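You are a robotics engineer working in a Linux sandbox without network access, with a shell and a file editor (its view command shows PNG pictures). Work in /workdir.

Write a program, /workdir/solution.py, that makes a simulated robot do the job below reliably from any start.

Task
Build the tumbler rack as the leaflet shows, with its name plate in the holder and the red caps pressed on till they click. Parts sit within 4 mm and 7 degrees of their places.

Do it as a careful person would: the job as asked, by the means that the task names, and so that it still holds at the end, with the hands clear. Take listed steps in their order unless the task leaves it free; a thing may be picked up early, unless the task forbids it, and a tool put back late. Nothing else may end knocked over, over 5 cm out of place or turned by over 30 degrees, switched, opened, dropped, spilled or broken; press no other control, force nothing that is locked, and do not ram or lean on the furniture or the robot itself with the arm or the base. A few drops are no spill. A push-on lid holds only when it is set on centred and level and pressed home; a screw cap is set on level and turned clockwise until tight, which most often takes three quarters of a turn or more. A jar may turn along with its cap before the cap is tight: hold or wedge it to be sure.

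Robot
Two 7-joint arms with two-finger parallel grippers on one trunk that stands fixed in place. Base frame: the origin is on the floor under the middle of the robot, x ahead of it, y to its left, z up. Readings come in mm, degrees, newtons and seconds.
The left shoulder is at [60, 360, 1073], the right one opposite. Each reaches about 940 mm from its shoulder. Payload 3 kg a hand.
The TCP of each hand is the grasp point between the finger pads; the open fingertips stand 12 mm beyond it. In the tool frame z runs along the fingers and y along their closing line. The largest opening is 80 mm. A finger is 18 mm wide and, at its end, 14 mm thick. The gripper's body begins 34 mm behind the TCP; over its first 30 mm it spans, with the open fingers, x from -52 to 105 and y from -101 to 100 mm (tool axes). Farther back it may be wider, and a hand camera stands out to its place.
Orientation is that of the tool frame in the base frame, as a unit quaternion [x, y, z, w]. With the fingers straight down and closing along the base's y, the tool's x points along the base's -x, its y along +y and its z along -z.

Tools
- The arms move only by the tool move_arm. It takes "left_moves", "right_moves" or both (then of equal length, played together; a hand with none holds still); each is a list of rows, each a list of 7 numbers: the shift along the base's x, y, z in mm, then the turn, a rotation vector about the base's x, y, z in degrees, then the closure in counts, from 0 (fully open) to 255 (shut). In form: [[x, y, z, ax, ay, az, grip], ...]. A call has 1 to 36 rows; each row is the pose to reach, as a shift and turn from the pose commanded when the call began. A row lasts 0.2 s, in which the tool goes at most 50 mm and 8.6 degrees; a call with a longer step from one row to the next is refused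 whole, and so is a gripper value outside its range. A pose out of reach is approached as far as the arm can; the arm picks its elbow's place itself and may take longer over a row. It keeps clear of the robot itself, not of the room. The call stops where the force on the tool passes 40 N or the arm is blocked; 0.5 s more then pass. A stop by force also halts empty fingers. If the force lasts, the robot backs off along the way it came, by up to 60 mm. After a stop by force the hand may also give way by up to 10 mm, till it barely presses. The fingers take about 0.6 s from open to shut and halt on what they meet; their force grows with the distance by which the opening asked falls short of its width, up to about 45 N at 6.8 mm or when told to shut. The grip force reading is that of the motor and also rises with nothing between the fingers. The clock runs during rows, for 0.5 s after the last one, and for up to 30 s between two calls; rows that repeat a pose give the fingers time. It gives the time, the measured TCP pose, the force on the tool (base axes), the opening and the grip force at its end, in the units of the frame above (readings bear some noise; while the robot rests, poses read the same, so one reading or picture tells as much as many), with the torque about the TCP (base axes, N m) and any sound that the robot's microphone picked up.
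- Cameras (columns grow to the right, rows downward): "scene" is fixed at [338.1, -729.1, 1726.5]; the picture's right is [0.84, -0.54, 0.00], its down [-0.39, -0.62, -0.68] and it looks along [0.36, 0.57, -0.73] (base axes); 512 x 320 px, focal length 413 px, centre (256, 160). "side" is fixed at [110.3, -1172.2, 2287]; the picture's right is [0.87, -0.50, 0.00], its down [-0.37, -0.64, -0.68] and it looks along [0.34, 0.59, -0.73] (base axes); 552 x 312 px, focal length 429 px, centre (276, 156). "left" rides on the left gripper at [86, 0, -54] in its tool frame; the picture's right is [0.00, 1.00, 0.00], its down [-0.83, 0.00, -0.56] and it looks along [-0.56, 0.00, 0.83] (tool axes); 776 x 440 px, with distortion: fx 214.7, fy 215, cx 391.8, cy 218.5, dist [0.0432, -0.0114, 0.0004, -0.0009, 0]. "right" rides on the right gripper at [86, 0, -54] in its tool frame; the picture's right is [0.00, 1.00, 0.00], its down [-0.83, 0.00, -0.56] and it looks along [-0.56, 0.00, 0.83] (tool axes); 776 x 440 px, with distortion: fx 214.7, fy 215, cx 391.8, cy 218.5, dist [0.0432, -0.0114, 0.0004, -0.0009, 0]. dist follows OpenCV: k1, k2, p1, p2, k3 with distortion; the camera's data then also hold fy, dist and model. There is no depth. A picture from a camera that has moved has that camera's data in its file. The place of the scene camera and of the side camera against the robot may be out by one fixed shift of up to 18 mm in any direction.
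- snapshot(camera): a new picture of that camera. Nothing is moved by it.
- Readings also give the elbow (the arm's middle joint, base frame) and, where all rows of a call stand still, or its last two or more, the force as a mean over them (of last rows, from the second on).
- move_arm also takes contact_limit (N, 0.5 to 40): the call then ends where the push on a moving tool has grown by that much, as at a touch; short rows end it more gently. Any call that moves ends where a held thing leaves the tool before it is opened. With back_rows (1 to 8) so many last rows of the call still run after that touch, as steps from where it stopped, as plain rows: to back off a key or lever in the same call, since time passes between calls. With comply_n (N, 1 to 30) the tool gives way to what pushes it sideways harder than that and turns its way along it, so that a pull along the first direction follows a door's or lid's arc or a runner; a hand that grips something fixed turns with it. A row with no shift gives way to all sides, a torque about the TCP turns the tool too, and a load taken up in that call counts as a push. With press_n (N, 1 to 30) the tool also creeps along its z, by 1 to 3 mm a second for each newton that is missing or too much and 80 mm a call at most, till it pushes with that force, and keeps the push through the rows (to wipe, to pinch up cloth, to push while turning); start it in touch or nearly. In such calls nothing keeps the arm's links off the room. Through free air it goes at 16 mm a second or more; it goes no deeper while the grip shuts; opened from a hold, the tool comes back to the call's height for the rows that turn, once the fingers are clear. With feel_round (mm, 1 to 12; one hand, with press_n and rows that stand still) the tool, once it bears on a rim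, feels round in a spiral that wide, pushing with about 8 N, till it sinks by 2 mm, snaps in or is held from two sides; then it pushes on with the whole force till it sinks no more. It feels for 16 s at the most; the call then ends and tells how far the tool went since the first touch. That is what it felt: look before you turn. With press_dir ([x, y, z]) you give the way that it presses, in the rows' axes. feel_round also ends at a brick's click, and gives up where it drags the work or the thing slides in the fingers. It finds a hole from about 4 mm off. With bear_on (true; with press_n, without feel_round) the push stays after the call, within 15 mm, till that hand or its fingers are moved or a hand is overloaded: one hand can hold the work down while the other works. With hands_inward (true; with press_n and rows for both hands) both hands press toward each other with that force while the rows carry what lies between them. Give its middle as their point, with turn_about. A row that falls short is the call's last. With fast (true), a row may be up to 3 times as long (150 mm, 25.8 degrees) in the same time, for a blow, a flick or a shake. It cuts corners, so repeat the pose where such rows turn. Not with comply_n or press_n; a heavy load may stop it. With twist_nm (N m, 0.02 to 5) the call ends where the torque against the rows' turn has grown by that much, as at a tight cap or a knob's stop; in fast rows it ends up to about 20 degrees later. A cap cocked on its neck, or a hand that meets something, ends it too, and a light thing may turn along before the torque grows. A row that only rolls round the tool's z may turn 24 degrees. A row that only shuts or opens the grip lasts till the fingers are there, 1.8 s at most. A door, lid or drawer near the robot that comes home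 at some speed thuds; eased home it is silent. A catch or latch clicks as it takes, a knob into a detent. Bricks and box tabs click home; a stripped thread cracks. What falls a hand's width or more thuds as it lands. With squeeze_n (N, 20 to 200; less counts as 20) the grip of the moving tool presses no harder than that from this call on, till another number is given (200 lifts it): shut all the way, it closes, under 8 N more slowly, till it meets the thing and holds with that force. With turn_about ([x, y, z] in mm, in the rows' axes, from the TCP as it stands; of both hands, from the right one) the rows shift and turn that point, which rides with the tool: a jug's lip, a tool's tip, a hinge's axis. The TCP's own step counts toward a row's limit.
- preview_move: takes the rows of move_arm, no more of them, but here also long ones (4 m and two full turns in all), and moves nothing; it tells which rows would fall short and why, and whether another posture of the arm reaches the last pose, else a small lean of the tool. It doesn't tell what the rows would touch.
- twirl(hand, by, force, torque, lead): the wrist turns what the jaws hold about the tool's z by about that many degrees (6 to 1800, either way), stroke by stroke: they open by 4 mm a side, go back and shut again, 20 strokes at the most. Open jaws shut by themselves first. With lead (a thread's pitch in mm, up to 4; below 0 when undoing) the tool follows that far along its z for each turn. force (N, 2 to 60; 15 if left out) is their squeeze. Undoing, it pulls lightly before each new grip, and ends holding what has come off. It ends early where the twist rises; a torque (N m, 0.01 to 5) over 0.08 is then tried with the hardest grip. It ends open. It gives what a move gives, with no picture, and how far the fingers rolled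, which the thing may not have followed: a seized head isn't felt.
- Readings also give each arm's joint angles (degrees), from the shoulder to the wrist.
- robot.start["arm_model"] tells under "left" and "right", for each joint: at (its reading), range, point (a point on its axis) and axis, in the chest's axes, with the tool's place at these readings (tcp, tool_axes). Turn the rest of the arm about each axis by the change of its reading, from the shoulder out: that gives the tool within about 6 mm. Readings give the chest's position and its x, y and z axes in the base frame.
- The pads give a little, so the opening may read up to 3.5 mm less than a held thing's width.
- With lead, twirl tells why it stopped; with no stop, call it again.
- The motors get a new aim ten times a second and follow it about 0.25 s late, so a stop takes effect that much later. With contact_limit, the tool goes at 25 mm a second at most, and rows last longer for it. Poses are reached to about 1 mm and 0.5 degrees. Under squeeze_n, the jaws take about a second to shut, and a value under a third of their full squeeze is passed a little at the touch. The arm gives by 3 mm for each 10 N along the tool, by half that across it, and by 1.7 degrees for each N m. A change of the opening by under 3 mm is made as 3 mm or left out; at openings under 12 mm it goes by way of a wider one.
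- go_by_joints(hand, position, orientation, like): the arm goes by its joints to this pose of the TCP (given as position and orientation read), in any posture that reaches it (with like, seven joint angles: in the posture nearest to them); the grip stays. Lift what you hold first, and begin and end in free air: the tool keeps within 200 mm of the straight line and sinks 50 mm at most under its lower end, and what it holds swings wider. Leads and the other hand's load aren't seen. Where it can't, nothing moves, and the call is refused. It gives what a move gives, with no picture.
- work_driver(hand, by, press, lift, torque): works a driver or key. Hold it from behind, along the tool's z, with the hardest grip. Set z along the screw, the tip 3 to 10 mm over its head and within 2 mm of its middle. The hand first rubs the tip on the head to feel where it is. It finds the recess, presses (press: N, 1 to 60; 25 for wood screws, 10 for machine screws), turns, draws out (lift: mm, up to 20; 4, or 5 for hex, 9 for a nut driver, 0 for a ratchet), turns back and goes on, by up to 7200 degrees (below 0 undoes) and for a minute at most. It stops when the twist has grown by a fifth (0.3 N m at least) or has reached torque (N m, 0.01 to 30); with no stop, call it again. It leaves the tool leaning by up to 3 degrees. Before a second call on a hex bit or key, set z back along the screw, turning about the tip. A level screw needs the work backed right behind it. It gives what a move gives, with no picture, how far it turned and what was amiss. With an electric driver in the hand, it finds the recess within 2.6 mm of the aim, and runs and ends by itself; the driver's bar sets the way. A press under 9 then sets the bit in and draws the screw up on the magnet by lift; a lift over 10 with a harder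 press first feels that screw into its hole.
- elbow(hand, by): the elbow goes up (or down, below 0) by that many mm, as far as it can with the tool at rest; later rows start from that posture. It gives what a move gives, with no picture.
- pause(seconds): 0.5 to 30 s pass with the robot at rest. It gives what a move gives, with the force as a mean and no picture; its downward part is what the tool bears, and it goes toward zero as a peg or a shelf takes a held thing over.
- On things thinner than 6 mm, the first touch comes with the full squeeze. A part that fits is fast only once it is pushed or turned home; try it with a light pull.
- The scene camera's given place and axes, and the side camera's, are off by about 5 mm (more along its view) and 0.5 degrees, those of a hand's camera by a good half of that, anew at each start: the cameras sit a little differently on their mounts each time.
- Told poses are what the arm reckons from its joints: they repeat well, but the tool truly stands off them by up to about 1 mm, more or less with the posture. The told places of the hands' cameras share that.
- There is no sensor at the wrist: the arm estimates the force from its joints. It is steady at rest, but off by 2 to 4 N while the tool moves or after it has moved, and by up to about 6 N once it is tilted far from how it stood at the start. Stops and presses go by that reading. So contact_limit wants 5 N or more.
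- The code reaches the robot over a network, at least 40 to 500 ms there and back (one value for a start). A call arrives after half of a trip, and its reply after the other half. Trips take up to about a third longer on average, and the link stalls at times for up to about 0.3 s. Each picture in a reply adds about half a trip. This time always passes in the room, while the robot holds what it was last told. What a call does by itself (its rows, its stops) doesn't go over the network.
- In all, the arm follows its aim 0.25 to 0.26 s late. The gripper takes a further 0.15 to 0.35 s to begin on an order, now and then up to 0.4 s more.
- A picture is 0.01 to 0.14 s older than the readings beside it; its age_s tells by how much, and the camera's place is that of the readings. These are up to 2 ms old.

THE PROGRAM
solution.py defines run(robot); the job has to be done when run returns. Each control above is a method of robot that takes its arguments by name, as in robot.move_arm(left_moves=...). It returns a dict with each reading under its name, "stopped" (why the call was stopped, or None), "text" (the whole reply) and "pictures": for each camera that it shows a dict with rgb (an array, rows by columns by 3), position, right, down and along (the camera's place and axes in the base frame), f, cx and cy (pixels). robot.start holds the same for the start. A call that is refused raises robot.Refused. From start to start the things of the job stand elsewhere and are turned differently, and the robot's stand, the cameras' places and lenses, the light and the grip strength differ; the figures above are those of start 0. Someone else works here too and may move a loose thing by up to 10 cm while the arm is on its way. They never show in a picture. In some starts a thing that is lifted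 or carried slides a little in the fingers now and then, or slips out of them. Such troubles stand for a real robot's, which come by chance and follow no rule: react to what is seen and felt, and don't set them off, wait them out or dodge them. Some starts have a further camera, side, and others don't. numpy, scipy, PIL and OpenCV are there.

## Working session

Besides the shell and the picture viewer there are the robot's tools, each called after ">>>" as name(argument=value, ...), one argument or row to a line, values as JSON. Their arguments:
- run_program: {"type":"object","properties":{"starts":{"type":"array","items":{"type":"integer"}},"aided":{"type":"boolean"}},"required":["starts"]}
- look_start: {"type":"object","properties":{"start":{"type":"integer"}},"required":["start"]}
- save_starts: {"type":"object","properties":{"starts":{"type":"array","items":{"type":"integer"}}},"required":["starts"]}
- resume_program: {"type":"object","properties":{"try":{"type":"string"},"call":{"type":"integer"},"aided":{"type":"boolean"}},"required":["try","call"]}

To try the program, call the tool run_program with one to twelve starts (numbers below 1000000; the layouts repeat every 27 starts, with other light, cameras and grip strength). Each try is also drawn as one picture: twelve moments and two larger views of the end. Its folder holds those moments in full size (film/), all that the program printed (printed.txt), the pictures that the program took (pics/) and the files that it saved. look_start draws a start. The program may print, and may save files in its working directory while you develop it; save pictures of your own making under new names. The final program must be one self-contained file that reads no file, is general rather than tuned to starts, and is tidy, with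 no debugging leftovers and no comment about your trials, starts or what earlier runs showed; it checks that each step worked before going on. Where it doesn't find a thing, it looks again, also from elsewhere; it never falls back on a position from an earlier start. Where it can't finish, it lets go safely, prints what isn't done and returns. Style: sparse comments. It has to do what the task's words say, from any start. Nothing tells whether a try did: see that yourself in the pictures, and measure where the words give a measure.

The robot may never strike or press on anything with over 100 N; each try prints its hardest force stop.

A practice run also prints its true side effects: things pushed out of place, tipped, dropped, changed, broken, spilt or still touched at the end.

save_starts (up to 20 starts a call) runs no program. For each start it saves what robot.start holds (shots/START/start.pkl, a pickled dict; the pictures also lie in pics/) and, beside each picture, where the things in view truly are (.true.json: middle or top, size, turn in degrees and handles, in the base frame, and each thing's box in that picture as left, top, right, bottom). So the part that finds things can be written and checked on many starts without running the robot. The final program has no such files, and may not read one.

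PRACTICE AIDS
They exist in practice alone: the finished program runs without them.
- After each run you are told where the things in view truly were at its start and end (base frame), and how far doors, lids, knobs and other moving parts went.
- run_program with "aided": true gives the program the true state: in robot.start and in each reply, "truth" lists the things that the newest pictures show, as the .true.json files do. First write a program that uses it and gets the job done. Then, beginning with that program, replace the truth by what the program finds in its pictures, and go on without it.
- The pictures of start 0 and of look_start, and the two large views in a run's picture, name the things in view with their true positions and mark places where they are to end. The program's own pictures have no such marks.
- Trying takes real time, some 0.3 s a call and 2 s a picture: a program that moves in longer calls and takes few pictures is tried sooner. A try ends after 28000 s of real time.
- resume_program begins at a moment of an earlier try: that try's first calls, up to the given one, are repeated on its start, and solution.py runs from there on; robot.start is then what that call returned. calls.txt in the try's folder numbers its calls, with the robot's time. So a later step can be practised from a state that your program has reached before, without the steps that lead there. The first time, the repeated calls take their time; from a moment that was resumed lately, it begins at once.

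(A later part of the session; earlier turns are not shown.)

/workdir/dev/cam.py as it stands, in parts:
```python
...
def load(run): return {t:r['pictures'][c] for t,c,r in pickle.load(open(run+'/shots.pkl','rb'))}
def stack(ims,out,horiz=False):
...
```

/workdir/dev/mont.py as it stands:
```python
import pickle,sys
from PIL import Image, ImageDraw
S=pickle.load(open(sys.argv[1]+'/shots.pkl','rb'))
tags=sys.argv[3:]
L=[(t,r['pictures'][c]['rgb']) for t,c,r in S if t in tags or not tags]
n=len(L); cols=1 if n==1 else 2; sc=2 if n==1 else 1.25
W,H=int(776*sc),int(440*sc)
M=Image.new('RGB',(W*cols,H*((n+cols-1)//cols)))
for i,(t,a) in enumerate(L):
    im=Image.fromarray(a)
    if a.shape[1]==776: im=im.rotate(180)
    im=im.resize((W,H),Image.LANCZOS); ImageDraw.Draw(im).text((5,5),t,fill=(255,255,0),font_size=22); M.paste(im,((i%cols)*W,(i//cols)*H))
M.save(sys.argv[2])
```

>>> run_program(
  starts=[3,26],
)

```text
start 3: the program ran to its end; ended at 91 s after 77 calls; force stops 0; side effects: none; picture: runs/006_start3/film.png
truly, at the start (base frame, mm): rack floor middle [775.0, 25.0, 752.0], turned -90.0 degrees; corner post middle [865.0, -192.0, 803.0], turned -90.0 degrees; corner post middle [943.0, -305.0, 793.0], turned -52.0 degrees; corner post middle [770.0, -314.0, 801.0], turned -63.0 degrees; corner post middle [920.0, -398.0, 801.0], turned 148.0 degrees; rack wall middle [768.0, 451.0, 788.0], turned 0.0 degrees; rack wall middle [768.0, 420.0, 788.0], turned 0.0 degrees; rack wall middle [768.0, 389.0, 788.0], turned 0.0 degrees; rack wall middle [768.0, 358.0, 788.0], turned 0.0 degrees; lower divider middle [768.0, 327.0, 787.0], turned 0.0 degrees; upper divider middle [768.0, 265.0, 787.0], turned 0.0 degrees; lower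 divider middle [768.0, 296.0, 787.0], turned 0.0 degrees; upper divider middle [768.0, 234.0, 787.0], turned 0.0 degrees; name plate middle [685.0, -285.0, 773.0], turned -90.0 degrees; post cap middle [804.0, -194.0, 755.0], turned -4.0 degrees; post cap middle [824.0, -265.0, 755.0], turned -98.0 degrees
truly, at the end (base frame, mm): rack floor middle [672.0, 23.0, 752.0], turned -91.0 degrees; corner post middle [865.0, -192.0, 803.0], turned -90.0 degrees; corner post middle [943.0, -305.0, 793.0], turned -52.0 degrees; corner post middle [770.0, -314.0, 801.0], turned -63.0 degrees; corner post middle [920.0, -398.0, 801.0], turned 148.0 degrees; rack wall middle [768.0, 451.0, 788.0], turned 0.0 degrees; rack wall middle [768.0, 420.0, 788.0], turned 0.0 degrees; rack wall middle [768.0, 389.0, 788.0], turned 0.0 degrees; rack wall middle [768.0, 358.0, 788.0], turned 0.0 degrees; lower divider middle [768.0, 327.0, 787.0], turned 0.0 degrees; upper divider middle [768.0, 265.0, 787.0], turned 0.0 degrees; lower divider middle [768.0, 296.0, 787.0], turned 0.0 degrees; upper divider middle [768.0, 234.0, 787.0], turned 0.0 degrees; name plate middle [685.0, -285.0, 773.0], turned -90.0 degrees; post cap middle [804.0, -194.0, 755.0], turned -4.0 degrees; post cap middle [824.0, -265.0, 755.0], turned -98.0 degrees
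 0.2 -0.4 -0.2] [-0.11 -0.11 -0.23] F [-0.1, -1.3, 0.1] gap 80.2 J [-1.4, 19.8, 4.5, 102.7, -1.9, 57.6, 4.1] t 72.2 None []
right to [730.   0. 900.] err [ 0.   1.3 -0.2] [0.   0.11 0.11] F [-0.5, -1.1, 0.7] gap 80.2 J [22.8, 50.4, 8.4, 67.7, -7.2, 62.6, 31.4] t 74.6 None []
right to [730.   0. 790.] err [ 0.  -0.7  0.1] [0.   0.23 0.11] F [0.4, -0.7, -1.2] gap 80.2 J [23.4, 60.3, 7.3, 66.4, -7.8, 53.9, 31.5] t 76.0 None []
[0.3, 0, 0, 0, 0, 0] [730.0, -0.9, 790.3] [-0.001, 1.0, 0.0, -0.001] [23.4, 60.3, 7.3, 66.5, -7.8, 53.8, 31.5]
[0.3, 0, 0, 0, 0, 0] [730.7, -1.5, 790.1] [-0.001, 1.0, 0.0, -0.001] [23.3, 60.4, 7.3, 66.3, -7.8, 53.9, 31.4]
[0, 0.3, 0, 0, 0, 0] [730.7, -0.0, 790.0] [-0.001, 1.0, 0.0, -0.002] [23.4, 60.5, 7.3, 66.0, -7.8, 54.1, 31.5]
[0, 0.3, 0, 0, 0, 0] [730.8, -0.7, 790.7] [-0.001, 1.0, 0.0, -0.001] [23.4, 60.4, 7.3, 66.1, -7.8, 54.0, 31.5]
[0, -0.6, 0, 0, 0, 0] [730.7, -0.7, 790.6] [-0.001, 1.0, 0.0, -0.001] [23.4, 60.5, 7.3, 66.1, -7.8, 54.0, 31.5]
[0, 0, 0, 0, 0, 0.2] [730.7, -0.7, 790.6] [-0.001, 1.0, 0.0, -0.001] [23.4, 60.5, 7.3, 66.1, -7.8, 54.0, 31.5]
[0, 0, 0, 0, 0, 0.2] [730.8, -0.7, 790.7] [-0.005, 1.0, 0.0, -0.001] [23.3, 60.5, 7.4, 66.1, -7.8, 54.0, 31.0]
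[0, 0, 0, 0, 0, -0.4] [730.7, -0.7, 790.6] [-0.001, 1.0, 0.0, -0.001] [23.4, 60.5, 7.3, 66.1, -7.7, 54.0, 31.5]
[0, 0, 0, 0, 0, 0] [730.8, -0.8, 790.7] [-0.001, 1.0, 0.0, -0.001] [23.4, 60.4, 7.3, 66.1, -7.7, 54.0, 31.5]
right to [730.   0. 765.] err [ 0.7  0.2 11.4] [0. 0. 0.] F [0.9, 0.2, -0.9] gap 80.2 J [23.6, 62.2, 7.1, 65.0, -7.8, 53.3, 31.5] t 85.2 stopped in row 1 (right hand): the force on the tool changed by as much as was asked; the commanded pose now lies on the row's line, as far along as the tool got []
    {'stopped': "stopped in row 1 (right hand): the force on the tool changed by as much as was asked; the commanded pose now lies on the row's line, as far along as the tool got", 'time_s': 85.2, "right joints allow a turn about the tool's z of": [100.0, -260.0], 'stopped in row 1 (right hand)': "the force on the tool changed by as much as was asked; the commanded pose now lies on the row's line, as far along as the tool got"}
    {'stopped': None, 'time_s': 89.5, "right joints allow a turn about the tool's z of": [110.0, -270.0]}
[629.9, -0.3, 776.4] [3.9, 0.2, 10.0]
right to [ 6.299e+02 -3.000e-01  8.764e+02] err [-3.9 -0.8 -7.7] [-0.    0.46  0.  ] F [0.4, -0.4, -1.5] gap 80.2 J [24.8, 35.5, 8.6, 98.9, -6.8, 46.2, 36.4] t 91.0 None []
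real 152.953049659729

start 26: the program ran to its end; ended at 104 s after 77 calls; force stops 0; side effects: none; picture: runs/006_start26/film.png
truly, at the start (base frame, mm): rack floor middle [775.0, 25.0, 752.0], turned -90.0 degrees; corner post middle [865.0, -192.0, 803.0], turned -90.0 degrees; corner post middle [958.0, -359.0, 793.0], turned -76.0 degrees; corner post middle [865.0, -316.0, 803.0], turned -90.0 degrees; corner post middle [803.0, -322.0, 801.0], turned 126.0 degrees; rack wall middle [781.0, 449.0, 788.0], turned -4.0 degrees; rack wall middle [779.0, 418.0, 788.0], turned -4.0 degrees; rack wall middle [777.0, 388.0, 788.0], turned -4.0 degrees; rack wall middle [775.0, 357.0, 788.0], turned -4.0 degrees; lower divider middle [773.0, 326.0, 787.0], turned -4.0 degrees; upper divider middle [769.0, 264.0, 787.0], turned -4.0 degrees; lower divider middle [771.0, 295.0, 787.0], turned -4.0 degrees; upper divider middle [767.0, 233.0, 787.0], turned -4.0 degrees; name plate middle [685.0, -285.0, 773.0], turned -90.0 degrees; post cap middle [800.0, -169.0, 755.0], turned -72.0 degrees; post cap middle [775.0, -254.0, 755.0], turned -90.0 degrees
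truly, at the end (base frame, mm): rack floor middle [675.0, 22.0, 752.0], turned -93.0 degrees; corner post middle [865.0, -192.0, 803.0], turned -90.0 degrees; corner post middle [958.0, -359.0, 793.0], turned -76.0 degrees; corner post middle [865.0, -316.0, 803.0], turned -90.0 degrees; corner post middle [803.0, -322.0, 801.0], turned 126.0 degrees; rack wall middle [781.0, 449.0, 788.0], turned -4.0 degrees; rack wall middle [779.0, 418.0, 788.0], turned -4.0 degrees; rack wall middle [777.0, 388.0, 788.0], turned -4.0 degrees; rack wall middle [775.0, 357.0, 788.0], turned -4.0 degrees; lower divider middle [773.0, 326.0, 787.0], turned -4.0 degrees; upper divider middle [769.0, 264.0, 787.0], turned -4.0 degrees; lower divider middle [771.0, 295.0, 787.0], turned -4.0 degrees; upper divider middle [767.0, 233.0, 787.0], turned -4.0 degrees; name plate middle [685.0, -285.0, 773.0], turned -90.0 degrees; post cap middle [800.0, -169.0, 755.0], turned -72.0 degrees; post cap middle [775.0, -254.0, 755.0], turned -90.0 degrees
.23  0.34 -0.57] F [-0.5, -0.8, 0.2] gap 80.1 J [-1.8, 19.9, 5.0, 102.4, -2.2, 58.1, 4.6] t 81.1 None []
right to [730.   0. 900.] err [-0.1  0.1 -0.8] [0.11 0.   0.23] F [-1.7, -1.1, 0.4] gap 80.1 J [21.4, 50.3, 10.5, 68.2, -9.1, 62.2, 32.1] t 83.6 None []
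right to [730.   0. 790.] err [ 0.3 -0.3  0. ] [ 0.34 -0.23  0.34] F [-1.3, 0.5, 0.8] gap 80.1 J [22.1, 60.4, 9.2, 66.7, -9.7, 53.4, 32.2] t 85.7 None []
[0.3, 0, 0, 0, 0, 0] [730.4, -0.3, 790.8] [-0.003, 1.0, 0.003, 0.002] [22.1, 60.3, 9.2, 66.8, -9.7, 53.4, 32.2]
[0.3, 0, 0, 0, 0, 0] [730.8, 0.0, 790.5] [-0.003, 1.0, 0.003, 0.001] [22.1, 60.5, 9.2, 66.4, -9.7, 53.6, 32.2]
[0, 0.3, 0, 0, 0, 0] [731.0, -0.0, 790.8] [-0.003, 1.0, 0.003, 0.001] [22.1, 60.4, 9.2, 66.4, -9.7, 53.6, 32.2]
[0, 0.3, 0, 0, 0, 0] [731.0, -0.0, 790.8] [-0.003, 1.0, 0.003, 0.001] [22.1, 60.4, 9.2, 66.4, -9.7, 53.6, 32.2]
[0, -0.6, 0, 0, 0, 0] [731.0, -0.0, 790.8] [-0.003, 1.0, 0.003, 0.001] [22.1, 60.4, 9.2, 66.4, -9.7, 53.6, 32.2]
[0, 0, 0, 0, 0, 0.2] [731.0, -0.0, 790.8] [-0.003, 1.0, 0.003, 0.001] [22.1, 60.4, 9.2, 66.4, -9.7, 53.6, 32.2]
[0, 0, 0, 0, 0, 0.2] [731.0, -0.0, 790.8] [-0.003, 1.0, 0.003, 0.001] [22.1, 60.4, 9.2, 66.4, -9.7, 53.6, 32.2]
[0, 0, 0, 0, 0, -0.4] [731.0, -0.0, 790.8] [-0.003, 1.0, 0.003, 0.001] [22.1, 60.4, 9.2, 66.4, -9.7, 53.6, 32.2]
[0, 0, 0, 0, 0, 0] [731.0, -0.0, 790.8] [-0.003, 1.0, 0.003, 0.001] [22.1, 60.4, 9.2, 66.4, -9.7, 53.6, 32.2]
right to [730.   0. 765.] err [ 1.  -0.1 11.3] [-0.11  0.   -0.11] F [-1.4, -0.4, 0.9] gap 80.1 J [22.4, 62.1, 8.9, 65.5, -9.7, 52.9, 32.2] t 97.3 stopped in row 1 (right hand): the force on the tool changed by as much as was asked; the commanded pose now lies on the row's line, as far along as the tool got []
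    {'stopped': "stopped in row 1 (right hand): the force on the tool changed by as much as was asked; the commanded pose now lies on the row's line, as far along as the tool got", 'time_s': 97.3, "right joints allow a turn about the tool's z of": [100.0, -260.0], 'stopped in row 1 (right hand)': "the force on the tool changed by as much as was asked; the commanded pose now lies on the row's line, as far along as the tool got"}
    {'stopped': None, 'time_s': 101.9, "right joints allow a turn about the tool's z of": [110.0, -270.0]}
[630.5, 0.4, 776.3] [5.0, 1.2, 11.1]
right to [6.305e+02 4.000e-01 8.763e+02] err [-3.6 -1.  -6.8] [0.34 0.46 0.  ] F [-0.9, 0.8, -2.1] gap 80.1 J [22.9, 35.6, 10.7, 99.0, -8.4, 45.9, 37.1] t 103.7 None []
real 162.96293425559998
```

```bash
cd /workdir; ls runs; head -c 1500 runs/006_start3/printed.txt
```

```text
003_start13
004_start3
005_start3
006_start26
006_start3
{'stopped': None, 'text': 'right hand would fall short: row 2 (row 2: the arm is stretched; short by 171.0 mm and 0.0 degrees; no clear posture reaches the last pose from here)', 'right hand would fall short': 'row 2 (row 2: the arm is stretched; short by 171.0 mm and 0.0 degrees; no clear posture reaches the last pose from here)', 'pictures': {}}
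{'stopped': None, 'text': 'every row is in reach', 'every row is in reach': '', 'pictures': {}}
left to [ 520.  400. 1050.] err [-0.7  0.5 -0.2] [-0.23  0.   -0.11] F [0.5, -1.9, 0.7] gap 80.2 J [0.6, -13.4, -5.6, 136.8, -1.3, 56.5, -4.2] t 2.1 None []
right to [690.  25. 930.] err [-0.4 -0.1  1.1] [-0.11  0.23 -0.11] F [-0.1, -1.0, 1.3] gap 80.2 J [24.4, 43.0, 9.7, 76.0, -7.5, 61.8, 35.3] t 4.5 None []
right to [730. -35. 900.] err [ 0.1  0.2 -0.7] [ 0.15 -0.06  0.31] F [0.0, -1.3, -1.1] gap 80.2 J [14.0, 47.4, 16.9, 74.6, -14.2, 59.9, -17.5] t 6.9 None []
right to [700.  45. 900.] err [ 0.3 -0.2 -0.4] [ 0.18 -0.18 -0.38] F [0.3, -1.0, 0.7] gap 80.2 J [30.7, 48.9, 2.4, 69.8, -2.0, 61.1, 68.6] t 10.0 None []
right to [640. -45. 880.] err [-0.4  0.7  0.6] [-0.28 -0.04  0.18] F [1.1, -1.4, -0.7] gap 80.2 J [20.8, 28.2, 6.9, 116.6, -19.9, 16.5, 24.1] t 12.6 None []
right to [760. -35. 880.] err [ 0.3 -0.4 -0.8] [ 0.02  0.07 -0.09] F [0.7, 0.2, 0.6] gap 80.2 J [17.2, 61.1, 19.1, 52.4, -26.5, 74.6, -53.9] t 15.7 None []
right to [590.  25. 900.] err [-0.1 -1.   0.2] [-0.16 -0.32 -0.16] F [-0.3, -1.0, -0.3] gap 80.2 J [9.4, 33.5, 29.9, 10
```

```bash
cd /workdir/dev; python3 - <<'E'
from cam import *
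from scipy.spatial.transform import Rotation as Rot
np.set_printoptions(suppress=True,precision=3,linewidth=200)
for run in ('006_start3','006_start26'):
    S=load('../runs/'+run)
    for t in ['right0','right1','right2','right3','right4','rightg80','bin1','left0','left1','left3']:
        p=S[t]; R=Rot.from_quat(p['quat']).as_matrix()
        print(t,R.T@(p['position']-p['tcp']),R.T@p['along'],R.T@p['right'],p['gap'],p['age_s'])
S=load('../runs/006_start3');S2=load('../runs/006_start26')
c=lambda p,b,s:Image.fromarray(p['rgb']).crop(b).resize(((b[2]-b[0])*s,(b[3]-b[1])*s),Image.BICUBIC)
stack([stack([c(s[t],(240,270,340,350),5),c(s[t],(450,270,550,350),5),c(s[t[:-2]+'20'],(320,270,460,350),5)],None,True) for s in (S,S2) for t in ('rightg80','leftg80')][:3],'../v/a.png')
E
cd ..; python3 dev/mont.py runs/006_start26 v/b.png bin0 bin1 bin2 touch
```

```text
right0 [ 86.413   1.423 -52.258] [-0.562  0.001  0.827] [ 0.002  1.    -0.   ] 80.2 0.043
right1 [ 84.962   0.506 -54.026] [-0.562 -0.     0.827] [-0.002  1.    -0.001] 80.2 0.031
right2 [ 87.041   1.439 -54.654] [-0.561  0.001  0.828] [0.002 1.    0.   ] 80.2 0.054
right3 [ 85.369   1.152 -53.54 ] [-0.561  0.002  0.828] [ 0.001  1.    -0.001] 80.2 0.056
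right4 [ 84.582  -0.126 -54.265] [-0.562  0.001  0.827] [-0.001  1.    -0.001] 80.2 0.025
rightg80 [ 84.795  -0.295 -54.183] [-0.562 -0.     0.827] [-0.001  1.    -0.001] 80.2 0.03
bin1 [ 86.417   1.314 -51.907] [-0.561 -0.006  0.828] [-0.003  1.     0.005] 80.2 0.026
left0 [ 86.5    -1.091 -54.502] [-0.561 -0.001  0.828] [-0.001  1.     0.   ] 80.2 0.027
left1 [ 85.243  -0.789 -54.56 ] [-0.561 -0.004  0.827] [-0.003  1.     0.002] 80.2 0.046
left3 [ 85.474  -0.194 -54.703] [-0.561 -0.001  0.828] [-0.002  1.    -0.001] 80.2 0.028
right0 [ 87.707  -0.189 -53.325] [-0.562  0.005  0.827] [ 0.002  1.    -0.004] 80.1 0.032
right1 [ 86.618   1.327 -54.115] [-0.563 -0.002  0.826] [-0.003  1.    -0.   ] 80.1 0.031
right2 [ 87.044  -0.964 -54.234] [-0.561  0.003  0.828] [ 0.005  1.    -0.001] 80.1 0.049
right3 [ 87.253   0.829 -54.337] [-0.561 -0.     0.828] [-0.002  1.    -0.001] 80.1 0.034
right4 [ 85.684   1.52  -54.163] [-0.562 -0.002  0.827] [-0.001  1.     0.001] 80.1 0.035
rightg80 [ 86.119   1.164 -54.121] [-0.563  0.     0.826] [-0.001  1.    -0.001] 80.1 0.034
bin1 [ 87.266  -0.498 -53.887] [-0.562 -0.001  0.827] [0.    1.    0.001] 80.1 0.032
left0 [ 85.701   0.537 -54.399] [-0.562 -0.001  0.827] [-0.     1.     0.001] 80.1 0.038
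left1 [ 86.123   0.879 -54.345] [-0.56   0.001  0.828] [0.004 1.    0.001] 80.1 0.02
left3 [ 85.413   0.194 -54.076] [-0.56   0.003  0.828] [ 0.004  1.    -0.001] 80.1 0.033
```

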